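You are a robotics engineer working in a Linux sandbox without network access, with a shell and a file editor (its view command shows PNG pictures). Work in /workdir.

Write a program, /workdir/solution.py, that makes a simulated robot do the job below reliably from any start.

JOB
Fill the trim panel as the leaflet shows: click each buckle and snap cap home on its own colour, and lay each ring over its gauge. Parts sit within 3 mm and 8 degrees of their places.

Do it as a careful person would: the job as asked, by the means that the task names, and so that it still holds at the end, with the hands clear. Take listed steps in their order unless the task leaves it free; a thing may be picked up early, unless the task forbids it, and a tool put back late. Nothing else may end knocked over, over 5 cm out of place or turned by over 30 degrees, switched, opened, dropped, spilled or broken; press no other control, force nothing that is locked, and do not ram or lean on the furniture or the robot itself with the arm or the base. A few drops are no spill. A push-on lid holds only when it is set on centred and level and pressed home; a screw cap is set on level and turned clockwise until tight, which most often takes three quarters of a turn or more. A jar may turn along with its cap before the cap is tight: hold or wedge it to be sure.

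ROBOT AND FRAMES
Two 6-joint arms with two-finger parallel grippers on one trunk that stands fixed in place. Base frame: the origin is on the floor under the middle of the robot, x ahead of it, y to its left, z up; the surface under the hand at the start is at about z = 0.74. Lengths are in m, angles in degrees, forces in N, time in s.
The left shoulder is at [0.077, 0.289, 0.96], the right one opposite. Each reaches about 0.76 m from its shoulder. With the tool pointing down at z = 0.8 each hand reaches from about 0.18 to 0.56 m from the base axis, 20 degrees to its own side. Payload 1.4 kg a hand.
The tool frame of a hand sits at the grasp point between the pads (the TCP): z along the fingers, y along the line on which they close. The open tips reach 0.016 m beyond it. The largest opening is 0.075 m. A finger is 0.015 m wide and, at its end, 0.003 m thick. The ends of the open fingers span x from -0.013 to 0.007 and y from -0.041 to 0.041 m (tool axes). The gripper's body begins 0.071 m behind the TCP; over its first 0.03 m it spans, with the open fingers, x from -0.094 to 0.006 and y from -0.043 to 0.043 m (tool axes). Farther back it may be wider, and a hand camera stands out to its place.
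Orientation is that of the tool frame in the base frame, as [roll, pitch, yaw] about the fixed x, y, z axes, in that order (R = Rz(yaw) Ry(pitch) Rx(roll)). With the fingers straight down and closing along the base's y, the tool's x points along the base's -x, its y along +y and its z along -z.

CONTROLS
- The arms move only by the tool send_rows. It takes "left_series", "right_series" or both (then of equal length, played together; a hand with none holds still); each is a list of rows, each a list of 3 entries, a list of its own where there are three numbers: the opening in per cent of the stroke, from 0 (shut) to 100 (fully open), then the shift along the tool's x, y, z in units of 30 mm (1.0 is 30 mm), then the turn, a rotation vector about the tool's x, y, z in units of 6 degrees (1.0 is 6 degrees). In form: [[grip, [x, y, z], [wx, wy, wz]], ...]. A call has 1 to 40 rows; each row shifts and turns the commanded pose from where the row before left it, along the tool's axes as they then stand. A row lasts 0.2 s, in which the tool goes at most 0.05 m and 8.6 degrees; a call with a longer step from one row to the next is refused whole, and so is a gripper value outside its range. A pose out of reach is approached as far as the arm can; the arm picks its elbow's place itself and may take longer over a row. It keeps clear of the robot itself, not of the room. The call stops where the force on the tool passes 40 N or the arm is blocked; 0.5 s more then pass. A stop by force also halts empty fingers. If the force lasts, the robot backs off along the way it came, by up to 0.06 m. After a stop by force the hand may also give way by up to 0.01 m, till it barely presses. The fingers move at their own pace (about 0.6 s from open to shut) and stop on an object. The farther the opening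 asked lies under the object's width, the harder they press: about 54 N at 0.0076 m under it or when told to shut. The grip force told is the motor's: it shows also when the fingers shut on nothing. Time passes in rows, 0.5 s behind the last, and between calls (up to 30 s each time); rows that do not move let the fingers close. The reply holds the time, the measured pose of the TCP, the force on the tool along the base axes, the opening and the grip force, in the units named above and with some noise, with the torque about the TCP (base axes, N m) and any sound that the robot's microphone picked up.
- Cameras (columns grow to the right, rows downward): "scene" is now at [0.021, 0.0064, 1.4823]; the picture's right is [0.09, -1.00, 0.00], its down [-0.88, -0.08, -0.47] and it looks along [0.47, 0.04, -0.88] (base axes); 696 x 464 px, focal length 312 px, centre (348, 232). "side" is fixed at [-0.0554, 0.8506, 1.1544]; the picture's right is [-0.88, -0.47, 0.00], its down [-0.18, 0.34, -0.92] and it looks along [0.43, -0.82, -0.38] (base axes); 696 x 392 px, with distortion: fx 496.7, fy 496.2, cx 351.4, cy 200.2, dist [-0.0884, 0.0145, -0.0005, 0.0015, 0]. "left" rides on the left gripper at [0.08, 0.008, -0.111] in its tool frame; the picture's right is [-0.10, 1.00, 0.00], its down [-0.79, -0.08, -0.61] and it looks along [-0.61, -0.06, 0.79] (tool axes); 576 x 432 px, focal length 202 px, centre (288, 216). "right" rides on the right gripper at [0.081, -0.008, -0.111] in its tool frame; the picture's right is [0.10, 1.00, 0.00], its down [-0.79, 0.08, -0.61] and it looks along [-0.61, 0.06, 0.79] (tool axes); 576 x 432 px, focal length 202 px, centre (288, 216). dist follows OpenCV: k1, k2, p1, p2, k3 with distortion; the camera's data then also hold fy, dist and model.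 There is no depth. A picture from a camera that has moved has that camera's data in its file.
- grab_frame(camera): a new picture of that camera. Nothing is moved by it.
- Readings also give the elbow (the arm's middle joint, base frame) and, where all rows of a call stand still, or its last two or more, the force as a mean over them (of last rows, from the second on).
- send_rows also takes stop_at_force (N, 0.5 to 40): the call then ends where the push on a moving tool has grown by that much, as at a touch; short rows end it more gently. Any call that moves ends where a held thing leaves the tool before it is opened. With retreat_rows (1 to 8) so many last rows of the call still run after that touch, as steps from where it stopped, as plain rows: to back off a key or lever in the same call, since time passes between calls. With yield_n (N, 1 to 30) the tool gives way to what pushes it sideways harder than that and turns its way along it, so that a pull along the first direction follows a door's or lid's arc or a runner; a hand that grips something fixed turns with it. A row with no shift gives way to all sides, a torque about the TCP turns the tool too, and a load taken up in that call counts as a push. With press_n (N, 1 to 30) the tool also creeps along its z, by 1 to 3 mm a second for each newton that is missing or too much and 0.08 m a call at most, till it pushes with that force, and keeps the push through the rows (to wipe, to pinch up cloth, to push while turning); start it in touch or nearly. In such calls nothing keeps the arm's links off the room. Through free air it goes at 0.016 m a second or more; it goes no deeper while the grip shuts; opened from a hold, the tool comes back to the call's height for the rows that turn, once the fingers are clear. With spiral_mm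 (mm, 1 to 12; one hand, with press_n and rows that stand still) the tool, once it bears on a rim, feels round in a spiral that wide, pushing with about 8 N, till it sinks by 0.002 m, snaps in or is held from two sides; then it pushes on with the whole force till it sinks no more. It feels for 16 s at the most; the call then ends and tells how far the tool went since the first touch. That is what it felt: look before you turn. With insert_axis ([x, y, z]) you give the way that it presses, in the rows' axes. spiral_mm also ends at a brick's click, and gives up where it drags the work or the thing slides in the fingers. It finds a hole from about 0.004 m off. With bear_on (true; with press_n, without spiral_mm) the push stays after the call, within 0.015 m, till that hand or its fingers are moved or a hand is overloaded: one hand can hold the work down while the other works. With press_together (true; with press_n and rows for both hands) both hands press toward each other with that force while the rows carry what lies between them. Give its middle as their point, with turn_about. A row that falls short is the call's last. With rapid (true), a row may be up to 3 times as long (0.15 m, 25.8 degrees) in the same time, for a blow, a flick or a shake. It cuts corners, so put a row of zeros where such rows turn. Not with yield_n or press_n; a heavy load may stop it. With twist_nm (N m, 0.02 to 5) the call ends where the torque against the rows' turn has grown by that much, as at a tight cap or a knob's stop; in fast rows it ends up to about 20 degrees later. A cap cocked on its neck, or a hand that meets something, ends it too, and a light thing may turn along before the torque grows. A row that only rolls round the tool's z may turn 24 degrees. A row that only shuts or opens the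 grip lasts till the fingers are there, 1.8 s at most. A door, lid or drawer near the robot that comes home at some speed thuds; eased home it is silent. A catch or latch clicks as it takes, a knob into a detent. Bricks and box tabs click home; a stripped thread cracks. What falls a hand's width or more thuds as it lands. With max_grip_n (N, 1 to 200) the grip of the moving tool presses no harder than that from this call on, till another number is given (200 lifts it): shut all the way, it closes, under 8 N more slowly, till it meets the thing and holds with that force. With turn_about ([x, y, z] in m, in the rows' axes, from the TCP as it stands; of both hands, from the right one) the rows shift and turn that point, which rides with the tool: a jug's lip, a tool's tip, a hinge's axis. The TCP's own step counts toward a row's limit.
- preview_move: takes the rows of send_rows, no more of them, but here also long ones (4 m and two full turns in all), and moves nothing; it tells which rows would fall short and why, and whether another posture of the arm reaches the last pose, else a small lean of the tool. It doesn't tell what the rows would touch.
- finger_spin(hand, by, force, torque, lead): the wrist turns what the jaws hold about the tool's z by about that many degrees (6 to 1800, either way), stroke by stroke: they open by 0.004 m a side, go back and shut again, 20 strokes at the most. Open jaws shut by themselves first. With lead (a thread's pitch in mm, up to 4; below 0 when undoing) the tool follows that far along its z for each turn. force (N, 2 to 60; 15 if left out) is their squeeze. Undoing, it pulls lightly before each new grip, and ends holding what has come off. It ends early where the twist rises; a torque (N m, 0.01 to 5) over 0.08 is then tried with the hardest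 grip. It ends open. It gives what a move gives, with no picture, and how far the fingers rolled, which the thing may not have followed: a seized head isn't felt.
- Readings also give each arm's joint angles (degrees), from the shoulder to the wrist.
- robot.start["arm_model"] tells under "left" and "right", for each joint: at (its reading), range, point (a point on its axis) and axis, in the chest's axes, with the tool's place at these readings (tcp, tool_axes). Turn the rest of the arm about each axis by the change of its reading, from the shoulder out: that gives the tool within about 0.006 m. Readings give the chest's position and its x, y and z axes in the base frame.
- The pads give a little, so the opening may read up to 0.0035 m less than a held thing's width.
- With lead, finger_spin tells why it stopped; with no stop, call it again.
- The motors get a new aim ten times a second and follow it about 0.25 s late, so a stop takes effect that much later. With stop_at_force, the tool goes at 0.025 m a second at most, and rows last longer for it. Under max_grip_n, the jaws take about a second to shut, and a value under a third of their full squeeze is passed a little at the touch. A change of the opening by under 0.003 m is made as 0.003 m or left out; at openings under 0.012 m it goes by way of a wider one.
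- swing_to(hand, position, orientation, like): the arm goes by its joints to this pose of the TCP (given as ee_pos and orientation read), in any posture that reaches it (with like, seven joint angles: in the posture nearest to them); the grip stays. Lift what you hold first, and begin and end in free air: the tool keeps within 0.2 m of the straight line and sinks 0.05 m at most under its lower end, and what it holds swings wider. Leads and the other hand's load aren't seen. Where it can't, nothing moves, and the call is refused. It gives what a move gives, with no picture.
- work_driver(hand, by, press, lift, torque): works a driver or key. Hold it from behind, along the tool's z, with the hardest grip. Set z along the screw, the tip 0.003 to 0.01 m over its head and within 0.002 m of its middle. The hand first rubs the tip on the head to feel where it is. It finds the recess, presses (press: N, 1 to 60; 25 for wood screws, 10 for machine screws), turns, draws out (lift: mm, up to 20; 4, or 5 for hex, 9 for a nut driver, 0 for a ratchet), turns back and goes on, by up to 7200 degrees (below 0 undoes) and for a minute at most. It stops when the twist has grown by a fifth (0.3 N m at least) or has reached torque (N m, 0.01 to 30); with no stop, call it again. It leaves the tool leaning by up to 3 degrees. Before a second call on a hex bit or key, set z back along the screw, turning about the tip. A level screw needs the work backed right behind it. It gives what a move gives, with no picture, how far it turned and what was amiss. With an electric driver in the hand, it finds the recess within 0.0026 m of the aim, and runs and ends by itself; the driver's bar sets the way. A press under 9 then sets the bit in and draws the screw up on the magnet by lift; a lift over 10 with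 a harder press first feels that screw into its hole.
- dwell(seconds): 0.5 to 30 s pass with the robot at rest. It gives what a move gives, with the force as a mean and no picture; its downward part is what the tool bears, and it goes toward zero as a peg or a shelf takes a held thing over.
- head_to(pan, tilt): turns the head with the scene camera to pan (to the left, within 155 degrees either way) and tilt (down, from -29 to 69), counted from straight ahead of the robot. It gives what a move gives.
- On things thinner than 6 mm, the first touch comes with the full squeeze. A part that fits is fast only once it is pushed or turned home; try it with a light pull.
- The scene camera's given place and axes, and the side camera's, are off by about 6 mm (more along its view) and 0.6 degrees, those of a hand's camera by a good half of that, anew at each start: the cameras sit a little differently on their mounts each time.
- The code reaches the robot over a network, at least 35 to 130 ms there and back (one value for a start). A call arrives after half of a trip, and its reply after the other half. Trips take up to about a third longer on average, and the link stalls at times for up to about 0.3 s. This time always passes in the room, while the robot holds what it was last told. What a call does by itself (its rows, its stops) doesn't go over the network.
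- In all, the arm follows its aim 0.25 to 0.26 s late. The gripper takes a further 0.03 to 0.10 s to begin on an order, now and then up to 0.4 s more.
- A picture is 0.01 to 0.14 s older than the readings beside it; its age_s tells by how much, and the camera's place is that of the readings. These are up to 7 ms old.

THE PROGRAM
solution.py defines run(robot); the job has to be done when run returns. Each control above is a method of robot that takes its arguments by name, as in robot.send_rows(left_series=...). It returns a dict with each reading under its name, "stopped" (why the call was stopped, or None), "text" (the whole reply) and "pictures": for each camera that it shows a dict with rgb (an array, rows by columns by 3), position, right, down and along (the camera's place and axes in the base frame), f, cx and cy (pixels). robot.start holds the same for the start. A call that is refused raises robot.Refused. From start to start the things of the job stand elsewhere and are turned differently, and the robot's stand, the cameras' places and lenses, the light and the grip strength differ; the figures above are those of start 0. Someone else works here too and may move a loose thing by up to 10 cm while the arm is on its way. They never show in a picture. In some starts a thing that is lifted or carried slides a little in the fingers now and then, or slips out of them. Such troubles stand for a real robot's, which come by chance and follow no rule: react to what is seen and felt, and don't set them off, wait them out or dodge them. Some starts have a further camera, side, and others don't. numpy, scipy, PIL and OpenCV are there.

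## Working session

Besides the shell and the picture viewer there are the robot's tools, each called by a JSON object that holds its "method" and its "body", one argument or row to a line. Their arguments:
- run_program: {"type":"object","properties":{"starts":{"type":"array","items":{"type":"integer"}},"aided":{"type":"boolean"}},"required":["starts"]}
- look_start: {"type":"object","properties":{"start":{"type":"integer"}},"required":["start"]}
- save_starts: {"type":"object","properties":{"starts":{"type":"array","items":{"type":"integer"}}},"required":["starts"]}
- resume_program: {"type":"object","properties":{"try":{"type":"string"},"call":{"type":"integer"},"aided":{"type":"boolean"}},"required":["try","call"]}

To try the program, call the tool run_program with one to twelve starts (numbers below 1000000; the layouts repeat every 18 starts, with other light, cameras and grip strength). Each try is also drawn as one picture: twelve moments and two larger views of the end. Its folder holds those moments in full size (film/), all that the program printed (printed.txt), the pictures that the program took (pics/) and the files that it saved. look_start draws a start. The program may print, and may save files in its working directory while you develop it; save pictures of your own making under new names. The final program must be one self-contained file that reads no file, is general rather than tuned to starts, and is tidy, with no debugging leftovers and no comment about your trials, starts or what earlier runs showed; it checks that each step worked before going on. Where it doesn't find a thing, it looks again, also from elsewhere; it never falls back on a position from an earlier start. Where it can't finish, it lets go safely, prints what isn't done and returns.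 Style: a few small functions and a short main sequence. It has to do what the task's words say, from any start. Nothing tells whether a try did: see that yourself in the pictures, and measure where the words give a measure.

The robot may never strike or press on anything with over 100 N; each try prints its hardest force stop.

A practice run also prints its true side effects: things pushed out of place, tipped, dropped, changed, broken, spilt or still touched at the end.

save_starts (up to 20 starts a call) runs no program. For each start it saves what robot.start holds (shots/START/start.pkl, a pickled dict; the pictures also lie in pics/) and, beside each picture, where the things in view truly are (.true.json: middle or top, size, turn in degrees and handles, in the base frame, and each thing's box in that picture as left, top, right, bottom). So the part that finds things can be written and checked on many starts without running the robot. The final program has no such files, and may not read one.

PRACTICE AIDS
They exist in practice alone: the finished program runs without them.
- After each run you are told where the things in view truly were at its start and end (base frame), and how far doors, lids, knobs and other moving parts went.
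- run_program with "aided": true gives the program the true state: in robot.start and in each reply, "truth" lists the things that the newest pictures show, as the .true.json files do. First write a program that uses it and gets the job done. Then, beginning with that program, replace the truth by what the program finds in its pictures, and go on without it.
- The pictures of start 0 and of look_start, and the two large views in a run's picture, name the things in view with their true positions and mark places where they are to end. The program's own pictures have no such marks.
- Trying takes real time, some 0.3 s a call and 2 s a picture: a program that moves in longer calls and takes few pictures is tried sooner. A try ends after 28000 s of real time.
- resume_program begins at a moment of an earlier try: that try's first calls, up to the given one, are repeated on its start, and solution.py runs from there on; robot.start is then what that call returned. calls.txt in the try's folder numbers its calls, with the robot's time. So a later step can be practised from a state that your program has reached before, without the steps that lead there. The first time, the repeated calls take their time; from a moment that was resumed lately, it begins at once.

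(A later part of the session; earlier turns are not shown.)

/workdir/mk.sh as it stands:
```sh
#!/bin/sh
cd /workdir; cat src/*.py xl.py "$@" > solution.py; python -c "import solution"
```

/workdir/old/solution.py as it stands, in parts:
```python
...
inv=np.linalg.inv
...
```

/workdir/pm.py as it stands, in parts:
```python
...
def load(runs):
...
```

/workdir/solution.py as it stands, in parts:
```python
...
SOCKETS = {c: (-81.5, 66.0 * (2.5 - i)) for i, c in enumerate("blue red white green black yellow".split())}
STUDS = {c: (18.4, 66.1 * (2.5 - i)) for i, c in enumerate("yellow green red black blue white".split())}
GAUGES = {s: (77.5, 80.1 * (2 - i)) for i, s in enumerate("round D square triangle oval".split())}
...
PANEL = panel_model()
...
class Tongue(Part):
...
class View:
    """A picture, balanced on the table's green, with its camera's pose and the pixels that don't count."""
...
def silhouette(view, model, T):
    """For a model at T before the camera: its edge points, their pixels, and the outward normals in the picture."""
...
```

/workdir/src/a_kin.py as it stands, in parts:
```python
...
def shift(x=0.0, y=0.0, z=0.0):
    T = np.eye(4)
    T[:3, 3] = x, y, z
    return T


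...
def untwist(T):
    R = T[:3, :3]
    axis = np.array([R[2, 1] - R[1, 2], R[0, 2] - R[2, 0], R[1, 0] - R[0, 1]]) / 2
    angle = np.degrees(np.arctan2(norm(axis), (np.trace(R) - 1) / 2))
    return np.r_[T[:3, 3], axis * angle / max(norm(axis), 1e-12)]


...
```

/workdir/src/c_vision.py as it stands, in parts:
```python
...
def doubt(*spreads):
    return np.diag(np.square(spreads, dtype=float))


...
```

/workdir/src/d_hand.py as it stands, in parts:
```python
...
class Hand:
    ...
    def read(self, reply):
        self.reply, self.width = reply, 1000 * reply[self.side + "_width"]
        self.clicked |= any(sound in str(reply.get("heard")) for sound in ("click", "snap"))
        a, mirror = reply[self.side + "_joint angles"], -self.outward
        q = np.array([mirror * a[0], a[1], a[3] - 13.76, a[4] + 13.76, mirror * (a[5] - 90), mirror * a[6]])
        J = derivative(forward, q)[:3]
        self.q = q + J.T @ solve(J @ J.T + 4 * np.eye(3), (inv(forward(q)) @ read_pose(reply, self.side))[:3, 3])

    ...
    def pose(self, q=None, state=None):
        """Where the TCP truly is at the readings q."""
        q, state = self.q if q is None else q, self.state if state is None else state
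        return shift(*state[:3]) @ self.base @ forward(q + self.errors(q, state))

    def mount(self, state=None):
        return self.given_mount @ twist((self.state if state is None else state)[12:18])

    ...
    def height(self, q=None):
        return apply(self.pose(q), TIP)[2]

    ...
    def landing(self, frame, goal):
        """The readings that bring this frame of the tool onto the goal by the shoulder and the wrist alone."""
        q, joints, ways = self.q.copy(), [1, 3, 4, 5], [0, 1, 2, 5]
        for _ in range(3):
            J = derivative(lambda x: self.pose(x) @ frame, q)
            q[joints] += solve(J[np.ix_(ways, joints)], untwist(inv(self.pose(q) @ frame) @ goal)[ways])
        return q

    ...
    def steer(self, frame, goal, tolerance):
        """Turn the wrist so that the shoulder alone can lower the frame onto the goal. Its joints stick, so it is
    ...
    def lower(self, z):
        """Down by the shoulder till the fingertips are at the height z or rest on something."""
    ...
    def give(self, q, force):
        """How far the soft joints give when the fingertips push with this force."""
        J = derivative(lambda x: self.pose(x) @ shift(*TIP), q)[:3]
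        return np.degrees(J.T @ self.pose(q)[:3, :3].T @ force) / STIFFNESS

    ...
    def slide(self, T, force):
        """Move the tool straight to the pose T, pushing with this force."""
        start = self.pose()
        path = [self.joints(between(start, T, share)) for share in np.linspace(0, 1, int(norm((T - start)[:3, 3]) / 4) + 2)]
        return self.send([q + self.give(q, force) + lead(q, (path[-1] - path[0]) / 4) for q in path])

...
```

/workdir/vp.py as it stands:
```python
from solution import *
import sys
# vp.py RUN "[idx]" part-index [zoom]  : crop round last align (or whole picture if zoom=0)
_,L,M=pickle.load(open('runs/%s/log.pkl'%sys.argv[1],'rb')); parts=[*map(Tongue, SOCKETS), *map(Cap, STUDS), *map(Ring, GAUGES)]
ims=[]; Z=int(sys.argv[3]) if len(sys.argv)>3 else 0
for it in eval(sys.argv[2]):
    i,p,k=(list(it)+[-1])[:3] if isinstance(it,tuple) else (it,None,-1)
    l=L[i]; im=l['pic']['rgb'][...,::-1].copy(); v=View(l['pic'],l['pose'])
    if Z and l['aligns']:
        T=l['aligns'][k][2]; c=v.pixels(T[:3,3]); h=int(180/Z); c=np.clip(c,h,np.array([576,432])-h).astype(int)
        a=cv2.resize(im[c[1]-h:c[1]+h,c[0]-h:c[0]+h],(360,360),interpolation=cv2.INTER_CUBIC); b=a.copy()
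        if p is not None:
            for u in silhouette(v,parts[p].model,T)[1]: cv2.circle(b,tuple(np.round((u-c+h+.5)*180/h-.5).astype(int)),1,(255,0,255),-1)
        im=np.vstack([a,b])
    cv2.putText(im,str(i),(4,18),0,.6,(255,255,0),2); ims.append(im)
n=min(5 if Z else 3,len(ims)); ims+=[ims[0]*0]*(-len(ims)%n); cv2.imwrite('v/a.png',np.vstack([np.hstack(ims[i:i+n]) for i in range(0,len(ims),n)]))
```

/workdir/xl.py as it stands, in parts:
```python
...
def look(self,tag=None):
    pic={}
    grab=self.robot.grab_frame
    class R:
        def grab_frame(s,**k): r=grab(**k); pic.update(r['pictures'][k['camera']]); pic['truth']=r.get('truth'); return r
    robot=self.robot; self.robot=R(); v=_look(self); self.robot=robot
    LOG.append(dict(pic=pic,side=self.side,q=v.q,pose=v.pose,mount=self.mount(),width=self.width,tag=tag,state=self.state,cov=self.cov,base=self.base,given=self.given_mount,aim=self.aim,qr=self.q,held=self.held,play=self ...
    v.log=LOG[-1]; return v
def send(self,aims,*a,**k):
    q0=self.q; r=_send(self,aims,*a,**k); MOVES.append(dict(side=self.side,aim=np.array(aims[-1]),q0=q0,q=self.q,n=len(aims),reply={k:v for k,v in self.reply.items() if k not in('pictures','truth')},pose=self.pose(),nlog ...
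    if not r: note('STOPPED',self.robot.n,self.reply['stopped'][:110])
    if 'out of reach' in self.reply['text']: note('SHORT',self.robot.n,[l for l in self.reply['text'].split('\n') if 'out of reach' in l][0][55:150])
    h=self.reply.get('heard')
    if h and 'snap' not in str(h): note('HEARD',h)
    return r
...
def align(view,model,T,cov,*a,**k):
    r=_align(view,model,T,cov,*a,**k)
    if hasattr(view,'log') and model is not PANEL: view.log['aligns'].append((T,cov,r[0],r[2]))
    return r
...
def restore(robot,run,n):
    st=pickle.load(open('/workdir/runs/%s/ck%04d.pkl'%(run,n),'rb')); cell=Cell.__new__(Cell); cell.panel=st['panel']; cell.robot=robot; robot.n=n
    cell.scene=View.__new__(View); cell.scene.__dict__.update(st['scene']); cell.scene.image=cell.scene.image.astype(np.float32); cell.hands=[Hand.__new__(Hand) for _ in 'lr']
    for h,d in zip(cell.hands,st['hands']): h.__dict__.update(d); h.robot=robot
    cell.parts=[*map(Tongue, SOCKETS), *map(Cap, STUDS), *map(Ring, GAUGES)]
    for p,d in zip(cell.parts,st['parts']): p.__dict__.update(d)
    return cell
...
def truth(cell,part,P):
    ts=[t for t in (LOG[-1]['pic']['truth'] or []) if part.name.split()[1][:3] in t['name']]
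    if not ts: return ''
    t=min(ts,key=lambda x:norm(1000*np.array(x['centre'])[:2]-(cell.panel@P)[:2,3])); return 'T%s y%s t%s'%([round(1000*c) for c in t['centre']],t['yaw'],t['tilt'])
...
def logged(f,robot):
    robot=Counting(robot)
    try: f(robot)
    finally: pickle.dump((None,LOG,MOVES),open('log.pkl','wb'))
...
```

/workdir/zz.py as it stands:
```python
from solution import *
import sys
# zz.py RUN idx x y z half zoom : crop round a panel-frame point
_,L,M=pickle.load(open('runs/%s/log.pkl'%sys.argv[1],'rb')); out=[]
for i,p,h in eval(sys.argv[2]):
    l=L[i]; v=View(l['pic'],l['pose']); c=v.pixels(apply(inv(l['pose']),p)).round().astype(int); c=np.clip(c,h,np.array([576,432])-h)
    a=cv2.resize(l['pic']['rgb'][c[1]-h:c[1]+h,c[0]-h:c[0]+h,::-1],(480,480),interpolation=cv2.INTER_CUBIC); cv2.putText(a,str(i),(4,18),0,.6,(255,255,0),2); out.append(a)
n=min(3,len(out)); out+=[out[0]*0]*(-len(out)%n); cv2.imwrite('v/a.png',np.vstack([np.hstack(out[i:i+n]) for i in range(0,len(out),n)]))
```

```bash
cd /workdir && cat >> xl.py <<'EOF'
def restore_call(robot,run,n):
    cks=sorted(int(f[2:6]) for f in os.listdir('/workdir/runs/'+run) if f.startswith('ck')); cell=restore(robot,run,max(c for c in cks if c<=n)); robot.n=n
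    _,L,M=pickle.load(open('/workdir/runs/%s/log.pkl'%run,'rb'))
    for h in cell.hands:
        ms=[m for m in M if m['call']<=n and m['side']==h.side]; ls=[l for l in L if l['call']<=n and l['side']==h.side]
        l=ls[-1]; h.state,h.cov,h.play,h.aim=l['state'],l['cov'],l['play'],ms[-1]['aim']; h.read(ms[-1]['reply'])
        if l['held'] is not None and h.width<60 and l is [x for x in L if x['call']<=n][-1]: h.held=l['mount']@l['aligns'][-1][2]; h.opening=0; h.adrift=False
    return cell
EOF
cat > x11.py <<'EOF'
def job(robot):
    cell=restore_call(robot,'027_start1',97); h=cell.hands[0]; part=cell.parts[1]; goal=part.goal
    def st(tag,pic=False):
        s=''
        if pic:
            v=cell.look(h,part); pose,_,share=align(v,part.model,inv(h.mount())@h.held,doubt(2.5,1,1,1,3,4)); s='seen %s %d %s'%(untwist(inv(goal)@v.pose@pose),100*share,truth(cell,part,goal))
        print(tag,untwist(inv(goal)@h.pose()@h.held),'lag',h.aim-h.q,s)
    st('stuck',True)
    for F in (5,8):
        q=h.q.copy(); h.send([q+h.give(q,np.array([F,0,-1.]))],3); st('push %d'%F,True)
    for y in (-2,2,-1,1,0,3):
        h.slide(goal@shift(x=-29)@inv(h.held),(-1,0,0)); 
        T=goal@shift(-27,y,0); h.steer(h.held,T,0.4); h.lower(h.height(h.landing(h.held,T))); h.steer(h.held,T,0.4); st('-- y %d'%y,True)
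        for x in (-23,-19,-12):
            h.slide(goal@shift(x,y,0)@inv(h.held),(0.5,0,-1.5)); st('  x %d'%x,x==-12)
def run(robot): logged(job,robot)
EOF
./mk.sh x11.py
```

```text
(no output)
```

{"method": "resume_program", "body": {
  "try": "027_start1",
  "call": 97,
  "aided": true
}}

```text
start 1: the program ran to its end; ended at 343 s after 151 calls; force stops 0; side effects: tb buckle red is still touched; picture: runs/028_start1/film.png
truly, at the start (base frame, m): round ring middle [0.561, -0.463, 0.757], turned -81.0 degrees; d-shaped ring middle [0.465, -0.389, 0.757], turned -81.0 degrees; square ring middle [0.629, -0.363, 0.757], turned -81.0 degrees; triangle ring middle [0.483, -0.475, 0.757], turned -81.0 degrees; oval ring middle [0.547, -0.376, 0.757], turned -81.0 degrees; buckle tongue middle [0.497, 0.284, 0.746], turned -79.0 degrees; buckle tongue middle [0.41, 0.157, 0.746], turned -104.0 degrees; buckle tongue middle [0.689, 0.185, 0.746], turned -113.0 degrees; buckle tongue middle [0.69, 0.27, 0.746], turned -117.0 degrees; buckle tongue middle [0.405, 0.27, 0.746], turned -57.0 degrees; buckle tongue middle [0.492, 0.161, 0.746], turned -70.0 degrees; snap cap middle [0.37, 0.017, 0.745], turned 36.0 degrees; snap cap middle [0.468, 0.414, 0.745], turned 123.0 degrees; snap cap middle [0.381, -0.548, 0.745], turned -143.0 degrees; snap cap middle [0.334, 0.236, 0.745], turned 174.0 degrees; snap cap middle [0.703, -0.005, 0.745], turned -117.0 degrees
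truly, at the end (base frame, m): round ring middle [0.561, -0.463, 0.757], turned -81.0 degrees; d-shaped ring middle [0.465, -0.389, 0.757], turned -81.0 degrees; square ring middle [0.629, -0.363, 0.757], turned -81.0 degrees; triangle ring middle [0.483, -0.475, 0.757], turned -81.0 degrees; oval ring middle [0.547, -0.376, 0.757], turned -81.0 degrees; buckle tongue middle [0.462, 0.065, 0.754], turned -90.0 degrees; buckle tongue middle [0.427, 0.001, 0.753], turned -90.0 degrees; buckle tongue middle [0.689, 0.185, 0.746], turned -113.0 degrees; buckle tongue middle [0.69, 0.27, 0.746], turned -117.0 degrees; buckle tongue middle [0.405, 0.27, 0.746], turned -57.0 degrees; buckle tongue middle [0.492, 0.161, 0.746], turned -70.0 degrees; snap cap middle [0.37, 0.017, 0.745], turned 36.0 degrees; snap cap middle [0.468, 0.414, 0.745], turned 123.0 degrees; snap cap middle [0.381, -0.548, 0.745], turned -143.0 degrees; snap cap middle [0.334, 0.236, 0.745], turned 174.0 degrees; snap cap middle [0.703, -0.005, 0.745], turned -117.0 degrees
 -1.5   1.4   3.8  -1. ] lag [ 1.4  2.2 -1.6 -4.3 -2.1  0.6] seen [-33.7  -0.4  -2.1   1.3   3.7  -0.9] 93 T[428, -2, 753] y-90.0 t85
-- y 2 [-34.8   2.7  -1.2   2.2   0.1  -0.6] lag [ 0.5 -0.1 -0.2 -1.3 -1.4 -0. ] seen [-34.2   2.4  -1.5   2.2   0.3  -0.3] 86 T[427, 1, 753] y-90.0 t89
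  x -23 [-35.    2.2  -2.4   0.7   1.6  -0.7] lag [ 1.   2.2 -1.8 -2.2 -0.5  0.4] 
  x -19 [-34.4   2.5  -2.1   1.4   2.6  -0.8] lag [ 1.4  1.8 -0.7 -3.9 -1.5  0.6] 
  x -12 [-34.6   2.9  -1.5   1.1   3.7  -1. ] lag [ 1.5  2.4 -1.8 -4.2 -2.3  0.7] seen [-33.9   2.6  -2.    0.9   3.7  -0.9] 90 T[428, 1, 753] y-90.0 t85
-- y -1 [-34.9   2.9  -2.3   1.2   1.3  -0.6] lag [ 0.2 -0.  -0.4 -1.6 -0.7  0. ] seen [-34.2   2.7  -2.4   1.1   1.2  -0.3] 89 T[427, 1, 752] y-90.0 t88
  x -23 [-34.8   2.7  -2.5   1.3   1.5  -0.6] lag [ 0.9  2.3 -2.  -2.4 -0.6 -0.1] 
  x -19 [-34.4   2.7  -2.    1.4   2.5  -0.7] lag [ 1.1  2.3 -1.7 -3.4 -0.9  0.3] 
  x -12 [-34.9   2.3  -1.6   1.9   4.   -0.9] lag [ 1.4  2.  -1.1 -5.2 -1.9  0.7] seen [-34.    2.2  -1.8   1.9   3.6  -0.4] 87 T[428, 1, 753] y-90.0 t85
-- y 1 [-34.8   3.5  -2.1   1.5   0.6  -0.6] lag [ 0.2  0.  -0.3 -1.5 -1.   0. ] seen [-33.9   3.2  -2.4   1.3   0.   -0. ] 87 T[427, 2, 752] y-90.0 t89
  x -23 [-35.    3.2  -2.8   0.6   1.6  -0.7] lag [ 0.8  2.4 -2.3 -1.8 -0.6  0.2] 
  x -19 [-34.6   3.5  -2.6   1.3   2.5  -0.6] lag [ 1.2  2.2 -1.6 -2.8 -1.5  0.2] 
  x -12 [-34.6   3.3  -2.    1.7   4.1  -0.9] lag [ 1.4  1.9 -0.8 -5.2 -2.1  0.8] seen [-33.8   3.2  -2.1   1.6   3.6  -0.4] 89 T[428, 2, 753] y-90.0 t85
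-- y 0 [-34.7   2.9  -2.5   1.4   0.6  -0.6] lag [ 0.2 -0.1 -0.4 -1.4 -1.1  0. ] seen [-34.    2.7  -2.9   1.5   0.1   0. ] 95 T[427, 1, 752] y-90.0 t89
  x -23 [-35.1   2.8  -3.1   1.4   2.   -0.4] lag [ 1.   1.8 -1.  -2.7 -0.2  0.2] 
  x -19 [-34.6   3.   -3.1   1.2   2.8  -0.5] lag [ 1.1  2.  -1.4 -3.5 -1.2  0.5] 
  x -12 [-34.8   2.4  -1.9   1.6   3.7  -0.8] lag [ 1.4  2.3 -1.7 -4.4 -1.9  0.9] seen [-34.    2.2  -2.1   1.5   3.2  -0.4] 86 T[427, 1, 753] y-90.0 t85
-- y 3 [-34.7   3.4  -2.5   2.3   0.2  -0.8] lag [ 0.4 -0.2 -0.2 -1.2 -1.4  0. ] seen [-33.7   3.4  -2.7   2.3  -0.4  -0.3] 96 T[427, 2, 752] y-90.0 t89
  x -23 [-35.5   2.5  -2.9   0.8   1.6  -0.7] lag [ 1.2  0.5 -1.6 -2.2 -0.4  0.5] 
  x -19 [-34.5   2.7  -2.5   0.8   2.3  -0.7] lag [ 1.4  2.1 -1.8 -2.8 -1.8  0.8] 
  x -12 [-34.7   2.8  -2.1   0.9   3.8  -0.8] lag [ 1.5  2.3 -1.6 -4.2 -2.5  1. ] seen [-34.1   2.5  -2.1   0.8   3.3  -0.4] 86 T[427, 1, 753] y-90.0 t85
```

```bash
cd /workdir; head -9 runs/028_start1/printed.txt; python zz.py 028_start1 "[(0,(-90,99,8),40),(1,(-90,99,8),40),(2,(-90,99,8),40)]"
```

```text
stuck [-18.    1.6   0.3   1.5   3.7  -1.3] lag [ 1.5  2.2 -0.8 -4.  -1.6  0.4] seen [-17.    1.6  -0.2   1.3   2.7  -1.1] 87 T[442, -3, 756] y-91.0 t84
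push 5 [-16.1   3.1   0.4   1.8   3.3  -1.1] lag [ 1.  -0.2 -0.7 -4.6 -2.7  0. ] seen [-15.8   3.2   0.1   1.7   3.6  -1.1] 87 T[445, -2, 756] y-91.0 t85
push 8 [-14.8   3.4   0.3   1.8   3.   -0.9] lag [ 1.6 -0.6 -1.4 -7.6 -5.1  0.1] seen [-14.5   3.4  -0.2   1.7   3.3  -1.1] 81 T[445, -2, 756] y-90.0 t85
-- y -2 [-34.8  -0.5  -0.3   1.5   0.1  -0.9] lag [ 0.1  0.  -0.3 -1.5 -0.9  0. ] seen [-34.1  -0.6  -0.8   1.5   0.9  -0.8] 87 T[427, -2, 754] y-90.0 t88
  x -23 [-34.6   0.3  -2.9   0.9   1.8  -0.4] lag [ 0.9  2.2 -1.6 -2.  -0.4  0.1] 
  x -19 [-33.9   0.5  -2.5   1.3   2.4  -0.7] lag [ 1.2  2.2 -1.5 -3.2 -1.5  0.4] 
  x -12 [-34.6  -0.2  -1.5   1.4   3.8  -1. ] lag [ 1.4  2.2 -1.6 -4.3 -2.1  0.6] seen [-33.7  -0.4  -2.1   1.3   3.7  -0.9] 93 T[428, -2, 753] y-90.0 t85
-- y 2 [-34.8   2.7  -1.2   2.2   0.1  -0.6] lag [ 0.5 -0.1 -0.2 -1.3 -1.4 -0. ] seen [-34.2   2.4  -1.5   2.2   0.3  -0.3] 86 T[427, 1, 753] y-90.0 t89
  x -23 [-35.    2.2  -2.4   0.7   1.6  -0.7] lag [ 1.   2.2 -1.8 -2.2 -0.5  0.4] 
```

View /workdir/v/a.png

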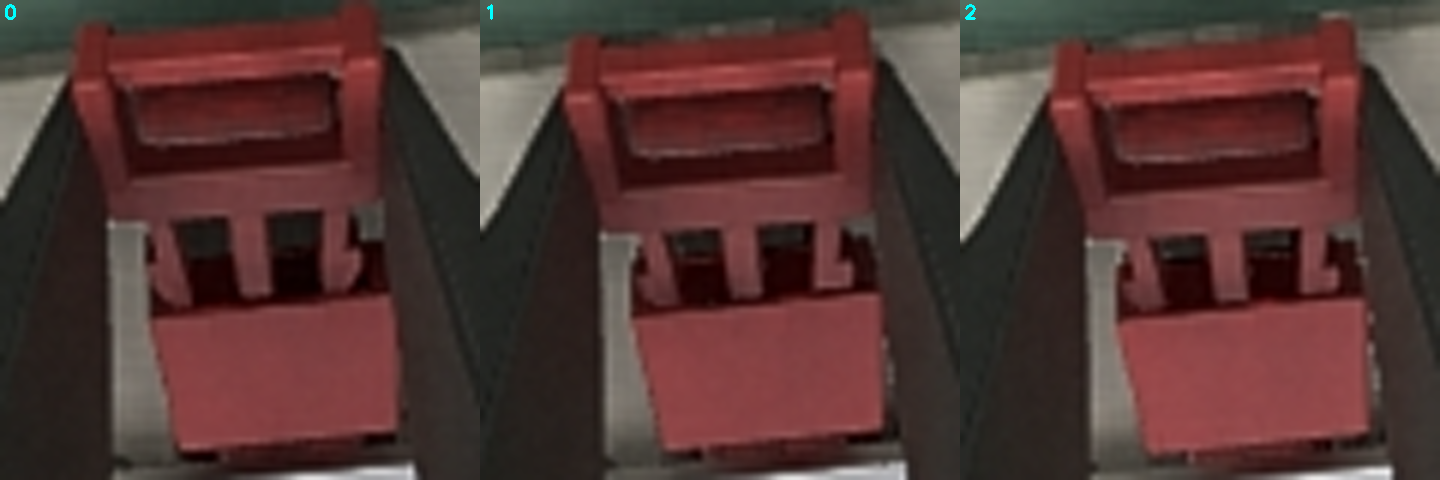

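```bash
cd /workdir && python -c "
from solution import *
_,L,M=pickle.load(open('runs/028_start1/log.pkl','rb'))
for l in L[:6]:
    print(l['fits'][0][2], l['fits'][0][3], [t['centre'] for t in l['pic']['truth'] if 'tongue' in t['name']][:2], l['pic'].get('age_s'))
    T=inv(l['fits'][0][1])@l['aligns'][-1][2]; print('   rel',untwist(inv(Tongue('red').goal)@T), untwist(inv(Tongue('red').goal)@l['pose']@l['aligns'][-1][2]))
"; cat > vq.py <<'EOF'
from solution import *
import sys
# whole picture with panel model overlay
_,L,M=pickle.load(open('runs/%s/log.pkl'%sys.argv[1],'rb')); out=[]; parts=[*map(Tongue, SOCKETS), *map(Cap, STUDS), *map(Ring, GAUGES)]
for it in eval(sys.argv[2]):
    i,p=it if isinstance(it,tuple) else (it,None)
    l=L[i]; v=View(l['pic'],l['pose']); im=cv2.resize(l['pic']['rgb'][:300,:,::-1],None,fx=2.5,fy=2.5,interpolation=cv2.INTER_CUBIC)
    for m,T,c in [(PANEL,inv(l['pose']),(255,0,255))]+([(parts[p].model,l['aligns'][-1][2],(0,255,255))] if p is not None else []):
        for u in silhouette(v,m,T)[1]:
            if abs(u).max()<2000: cv2.circle(im,tuple(np.round((u+.5)*2.5-.5).astype(int)),1,c,-1)
    cv2.putText(im,str(i),(4,18),0,.6,(255,255,0),2); out.append(im)
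cv2.imwrite('v/a.png',np.vstack(out))
EOF
python vq.py 028_start1 "[(0,1),(3,1)]"
```

```text
0.37037037037037035 [-0.  0.  0.  0.  0. -0.] [[0.462, 0.065, 0.754], [0.442, -0.003, 0.756]] 0.043
   rel [-17.5   0.4  -0.3   1.2   2.7  -1.2] [-17.    1.6  -0.2   1.3   2.7  -1.1]
0.4233128834355828 [-0.  0.  0.  0.  0. -0.] [[0.462, 0.065, 0.754], [0.445, -0.002, 0.756]] 0.018
   rel [-16.1   2.3   0.6   1.6   3.6  -1.1] [-15.8   3.2   0.1   1.7   3.6  -1.1]
0.4601226993865031 [ 0.  0. -0.  0.  0.  0.] [[0.462, 0.065, 0.754], [0.445, -0.002, 0.756]] 0.051
   rel [-15.1   2.6   0.1   1.7   3.3  -1.1] [-14.5   3.4  -0.2   1.7   3.3  -1.1]
0.7763157894736842 [ 1.1 -0.9  0.5  0.   0.   0.2] [[0.462, 0.065, 0.754], [0.427, -0.002, 0.754]] 0.026
   rel [-34.2  -0.6  -0.8   1.5   0.8  -0.8] [-34.1  -0.6  -0.8   1.5   0.9  -0.8]
0.8507462686567164 [ 0.8 -0.8 -1.2  0.1  0.1  0.1] [[0.462, 0.065, 0.754], [0.428, -0.002, 0.753]] 0.044
   rel [-33.8  -0.3  -2.    1.3   3.7  -0.9] [-33.7  -0.4  -2.1   1.3   3.7  -0.9]
0.7468354430379747 [ 0.5 -0.4  0.1 -0.  -0.   0.1] [[0.462, 0.065, 0.754], [0.427, 0.001, 0.753]] 0.05
   rel [-34.2   2.4  -1.5   2.2   0.3  -0.3] [-34.2   2.4  -1.5   2.2   0.3  -0.3]
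```

View /workdir/v/a.png

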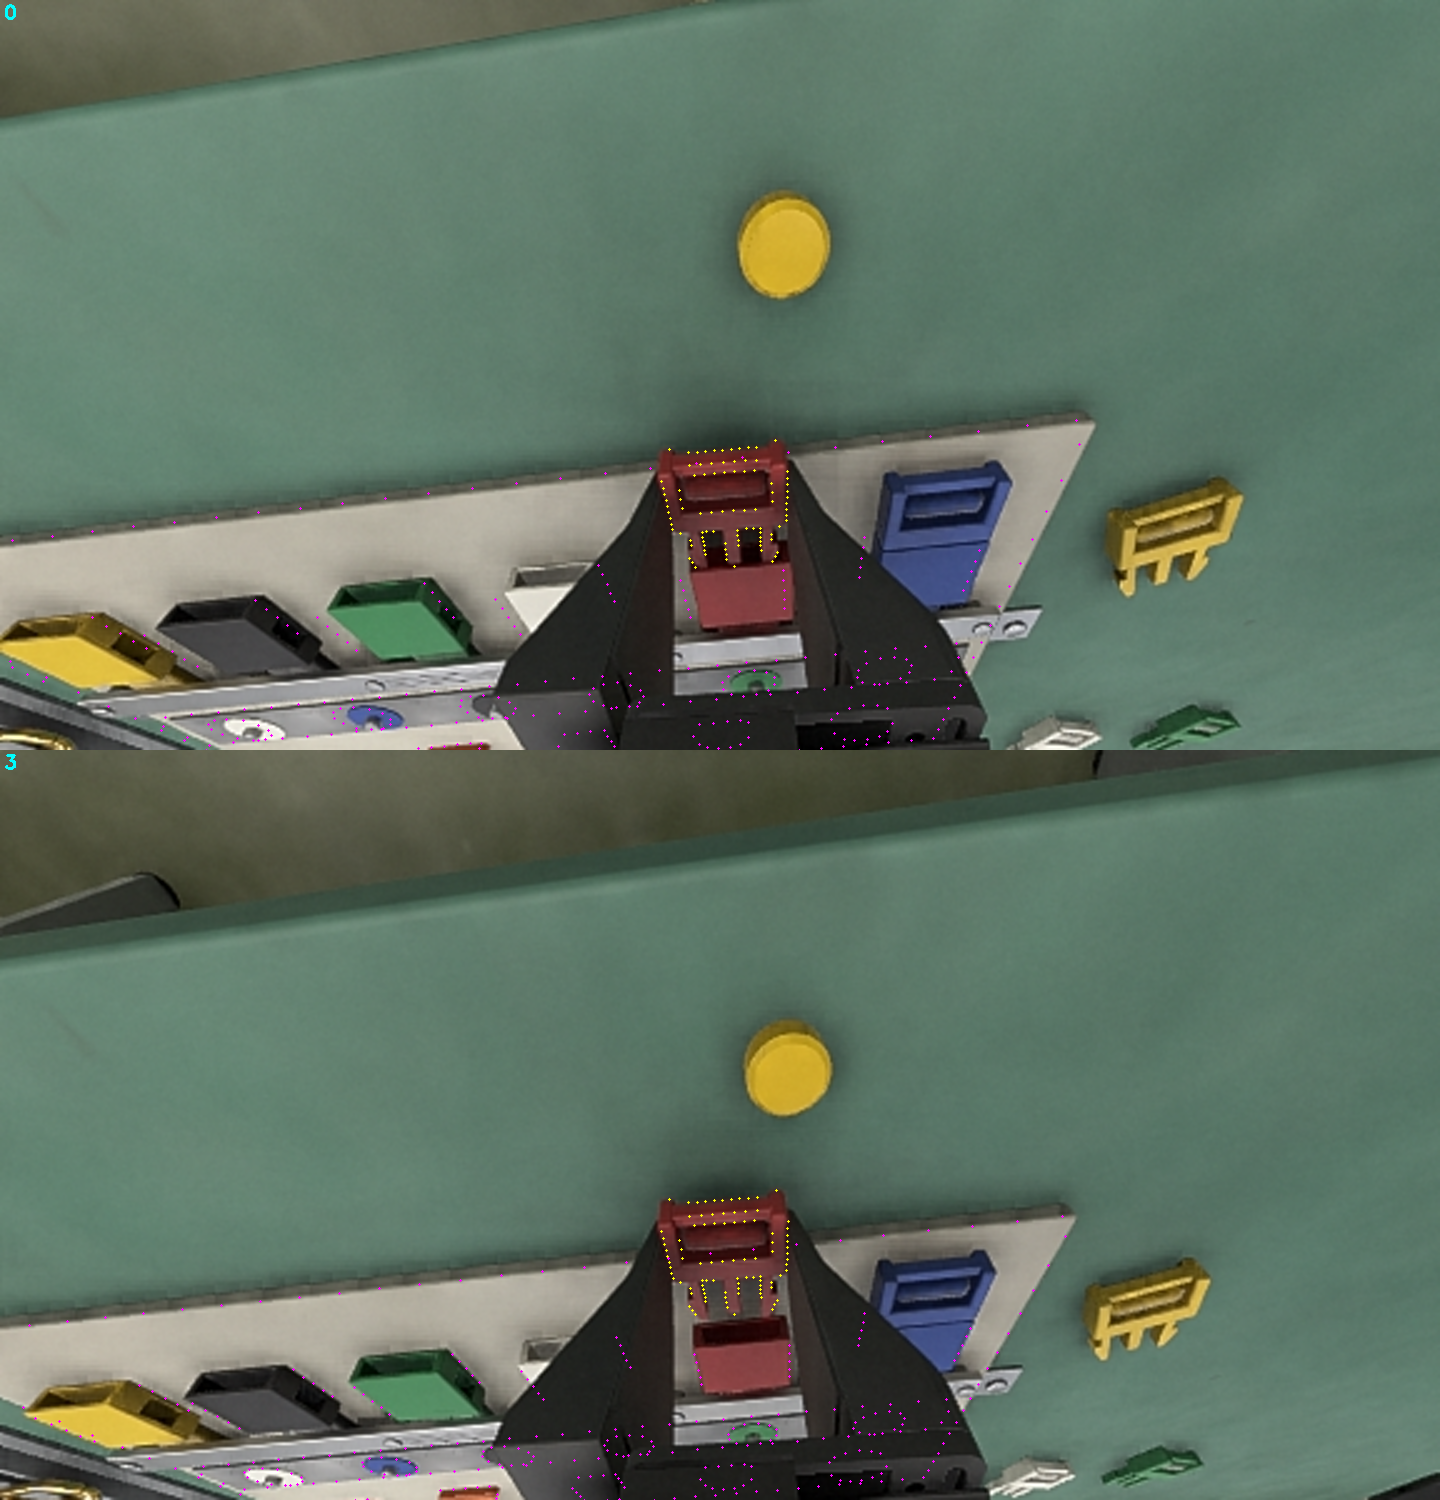

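```bash
cd /workdir && sed -n '/yellow cap call/,$p' runs/027_start8/printed.txt | grep -v "locate False" | awk '/^==/{h=$0;next} {if(h){print h;h=""} print}' | sed -E 's/ +/ /g; s/ [0-9]+:[0-9]+\/[0-9,]+( [0-9]+:[0-9]+\/[0-9,]+)* ([0-9]+:)/ \2/' | cut -c1-150 | sed -n '1,400p' | awk '/round ring call/{r=1} r||/DRAG|dragged|False|STOP|SHORT|HEARD|==/' | head -120
```

```text
== yellow cap call 1153
== green cap call 1200
== red cap call 1248
== black cap call 1305
 STOPPED 1347 stopped in row 7 (right hand): the arm was blocked (hand on something outside); the commanded pose is now the 
 press False 4
== blue cap call 1387
 STOPPED 1430 stopped in row 7 (right hand): the arm was blocked (hand on something outside); the commanded pose is now the 
 press False 4
 STOPPED 1447 stopped in row 7 (right hand): the arm was blocked (hand on something outside); the commanded pose is now the 
 press False 4
== white cap call 1483
== round ring call 1544
 locate True [ 5.9 -392.8 6.9 0. ] 225:70/95,52,64,39,95 55/54/30 53/25/23
 plan right cost 18 tilt 30 [-167. -40. -8. 30.]
 pick True w 46.5/46.9 [ 0.6 0. -0.1 0. -0.2 0. ] 228:20/78
 put [-167.4 -39.3 -6.3 29.9]
== round ring call 1572
 locate True [-169.2 -42.2 -7.6 -0. ] 229:89/98,97,15,21,100 69/68/29 64/38/19
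 plan left cost 10 tilt 40 final
 pick True w 45.4/46.9 [-1.2 0. -1.5 0. 1.3 0. ] 231:67/67
 lined True w 45.4 slip [ 2.5 -1.9 -0.9 1.3 -2.8 0. ] aim [ 0.1 0.3 -0. 1. -2.2 -0.2] 236:88/71 T[669, 111, 760] y-29.0 t3
 laid False
 off [ 1.5 0.3 4.7 1. -2.7 -0.2] tip 5.6
 lined True w 45.4 slip [-1.6 1.7 -0.2 -0.7 -1.9 0. ] aim [-0. 0.5 -0. -0.1 -2.3 -0.2] 240:88/71 T[667, 112, 760] y-29.0 t2
 laid False
 off [ 1.4 0.6 4.6 -0.1 -2.6 -0.2] tip 5.7
 lined True w 45.4 slip [-2.9 0.2 0.5 -0.7 -7. 0. ] aim [-0.3 0.3 0. -0.8 -7.7 -0.2] 245:89/77 T[667, 112, 758] y-29.0 t6
 laid False
 off [ 0.1 0.5 3.8 -0.8 -7.9 -0.2] tip 4.4
 put [-164.5 160.7 -7.3 -29.3]
== round ring call 1684
 locate True [-167.9 164.2 -7.9 -0. ] 246:24/100,98,39,26,100 63/62/30 65/37/18
 plan left cost 10 tilt 40 final
 pick True w 46.5/46.9 [-0.3 0. -1.5 0. 0.4 0. ] 248:54/68
 lined True w 46.5 slip [ 0.6 0.6 0.2 -0.1 -0.6 -0. ] aim [-0.3 0.8 0. -0. 0.1 -0.4] 253:87/67 T[671, 110, 762] y-29.0 t0
 laid True
 off [ 4.6 0.5 -0.4 -0.1 -0.2 -0.4] tip -0.7
 home False [ 3.4 -1.3 -0.2 1.2 -4.8 -1.7] 254:90/70 T[673, 110, 751] y-29.0 t0
== D ring call 1770
 locate True [ -54. -286.8 6.5 -13.2] 258:90/98,92,72,78,98 42/42/31 67/55/40
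 plan right cost 27 tilt 12 [-173. -160. -8. -30.]
 pick True w 46.8/46.3 [ 0.9 0. 1.5 0. -0.3 0. ] 259:97/93
 put [-173.2 -160.1 -6. -29.9]
== D ring call 1791
 locate True [-172.5 -157.9 -7.9 -29.7] 260:36/100,89,67,57,100 53/53/30 66/56/21
 plan left cost 20 tilt 44 final
 pick False w 35.0/46.7 263:49/71
== D ring call 1821
 locate True [-184.9 -149. -8. -30.1] 264:41/100,93,72,69,100 56/55/34 67/56/19
 plan left cost 20 tilt 44 final
 HEARD thud, thud
 pick False w 35.0/46.7 267:54/75
== D ring call 1850
 locate True [ 50.7 -303. -8.3 -14.6] 268:89/71,68,71,75,67 33/33/15 39/36/31
 plan right cost 30 tilt 34 [-173. -140. -8. -15.]
 pick False w 35.3/46.3 271:36/73
== D ring call 1876
 locate True [ 34.4 -298.4 6.4 -14.3] 272:94/73,72,68,69,67 31/30/16 38/38/31
 plan right cost 29 tilt 30 [-173. -140. -8. -15.]
 pick False w 64.7/46.3 274:61/71
== D ring call 1894
 locate True [ 53.1 -301.1 -8.3 -12.5] 275:92/71,68,71,75,72 27/27/16 40/37/30
 plan right cost 30 tilt 34 [-173. -140. -8. -15.]
 pick False w 35.3/46.3 278:41/77
== square ring call 1920
 locate True [ 109.6 -317.5 7. 78.1] 279:63/95,25,25,75,96 66/64/36 60/33/32
 plan right cost 30 tilt 48 final
 pick True w 39.8/39.8 [ 1.4 0. 2.6 0. -0.3 0. ] 281:16/87
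 lined True w 39.8 slip [-0.6 -0.9 -3.3 -1.4 8.6 -0.5] aim [ 0. 0.2 -0. -1.6 7.6 -0.2] 284:62/79 T[674, -49, 764] y-90.0 t2
 laid True
 off [-0.1 0.4 -0.2 -1.6 7.5 -0.2] tip -1.2
 home True [-0.2 1. 0.3 -0.4 -0.2 -0.3] 285:68/82 T[672, -50, 751] y-90.0 t0
== triangle ring call 1966
 locate True [ -67.4 -371.7 6.6 108. ] 286:98/94,33,93,34,94 59/58/36 52/30/29
 plan right cost 13 tilt 42 final
 pick True w 45.4/46.4 [ 0.3 0.2 0.5 -0.1 0.2 0. ] 288:63/76
 lined True w 45.4 slip [ 2.8 0.1 -0.5 -0.2 -0. -0.5] aim [ 0.2 -0.4 0. -0.3 0.7 -0. ] 290:66/71 T[669, -135, 758] y-90.0 t1
 laid False
 off [ 0.4 0.1 5.5 -0.3 0.5 0. ] tip 4.0
 lined True w 45.4 slip [ 0.8 0.5 -0.3 0.3 -0.2 0.4] aim [-0.2 0.1 -0. 0.5 0.4 -0. ] 295:75/76 T[668, -134, 758] y-90.0 t1
 laid True
 off [0.9 0.6 3.5 0.6 0.2 0. ] tip 2.4
 home False [ 2.2 1.2 0.1 6.4 -4.2 -0.9] 296:74/71 T[670, -134, 755] y-90.0 t9
== oval ring call 2065
 locate True [ 31.6 -299.5 6.7 168.7] 301:88/97,76,93,68,95 34/33/18 64/48/31
 plan right cost 8 tilt 38 final
 pick True w 50.4/50.8 [-0.4 0. 0.1 0. 0.5 0. ] 304:52/77
 lined True w 50.4 slip [ 0.8 -0.5 -0.2 -0.2 -1.8 2.1] aim [ 0.1 -0.3 0. 0.3 -1.6 0.1] 309:55/74 T[666, -208, 757] y-93.0 t2
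 laid True
 off [ 5.2 0.7 0.6 0.3 -2.6 0.1] tip -0.8
 home True [ 1.3 0. 0. 0.3 3.7 -0.4] 310:60/62 T[672, -210, 751] y-92.0 t0
== round ring call 2121
 locate True [ 81.7 158.5 -0. 0. ] 311:94/53,93,23,45,93 28/28/27 26/23/23
 plan left cost 13 tilt 42 final
 pick True w 45.6/46.9 [-1.2 0. -1.3 0. -0. 0. ] 314:85/70
 lined True w 45.4 slip [-0.7 -0. -0.2 0.7 -2.2 -0. ] aim [ 0.1 0.5 -0. 0.3 -2.2 -0.4] 316:86/79 T[669, 111, 757] y-30.0 t2
 laid True
 off [ 3.5 0.1 0.4 0.2 -3. -0.5] tip 0.4
 home False [ 5.2 -1.6 0.6 -1.8 -5.5 1.5] 317:89/68 T[672, 110, 751] y-30.0 t0
== round ring call 2168
 locate True [ 81. 158.6 0.1 0. ] 318:91/53,25,89,18,91 28/28/27 28/24/22
 plan left cost 13 tilt 42 final
 pick True w 45.9/46.9 [-1.4 0. -1.6 0. 0.3 0. ] 320:84/64
 lined True w 45.6 slip [ 0.2 -0.2 -0.4 0.2 -4.4 0. ] aim [-0.1 0.3 -0. 0. -4.4 -0.4] 323:91/63 T[668, 112, 757] y-30.0 t4
 laid False
 off [ 1.9 0.8 3.5 -0. -5.2 -0.4] tip 4.1
 lined True w 45.4 slip [-2.1 0.3 0. 1. -4. 0. ] aim [ 0.1 0.2 -0. 0.7 -4.9 -0.1] 325:84/74 T[671, 110, 757] y-30.0 t5
 laid False
 off [ 1.5 0.6 3.5 0.7 -5.3 -0.1] tip 4.0
 lined True w 45.4 slip [-1.3 -0.1 0.1 0.4 -5.1 0. ] aim [ -0.1 0.4 0. 1.3 -10.1 -0. ] 330:84/79 T[671, 110, 757] y-30.0 t10
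 laid True
 off [ -0.3 0.3 1.3 1.3 -10.2 -0. ] tip 1.8
 home False [ 5.4 -2.3 0.1 1.2 -5.9 0.7] 331:87/73 T[672, 110, 751] y-30.0 t0
== round ring call 2294
 locate True [ 80.6 158.9 0.1 0. ] 336:90/56,24,87,20,85 26/25/25 26/24/23
 plan left cost 13 tilt 42 final
 pick True w 46.2/46.9 [ 0.1 0. -0.3 0. -0. 0. ] 338:83/71
 lined True w 45.6 slip [-3. 0. -0.9 0.4 -6.5 -0. ] aim [-0.2 0.4 0. -0.1 -7. -0.4] 343:84/79 T[668, 111, 756] y-30.0 t6
 laid True
```

```bash
cd /workdir && python vp.py 027_start1 "[(177,12),(178,12),(188,13),(199,13),(224,15)]" 4; cp v/a.png v/b.png; python vp.py 027_start8 "[(253,12),(254,12),(263,13),(290,15),(296,15)]" 4; python -c "
import cv2,numpy as np
cv2.imwrite('v/a.png',np.vstack([cv2.imread('v/b.png'),cv2.imread('v/a.png')]))"
```

```text
(no output)
```

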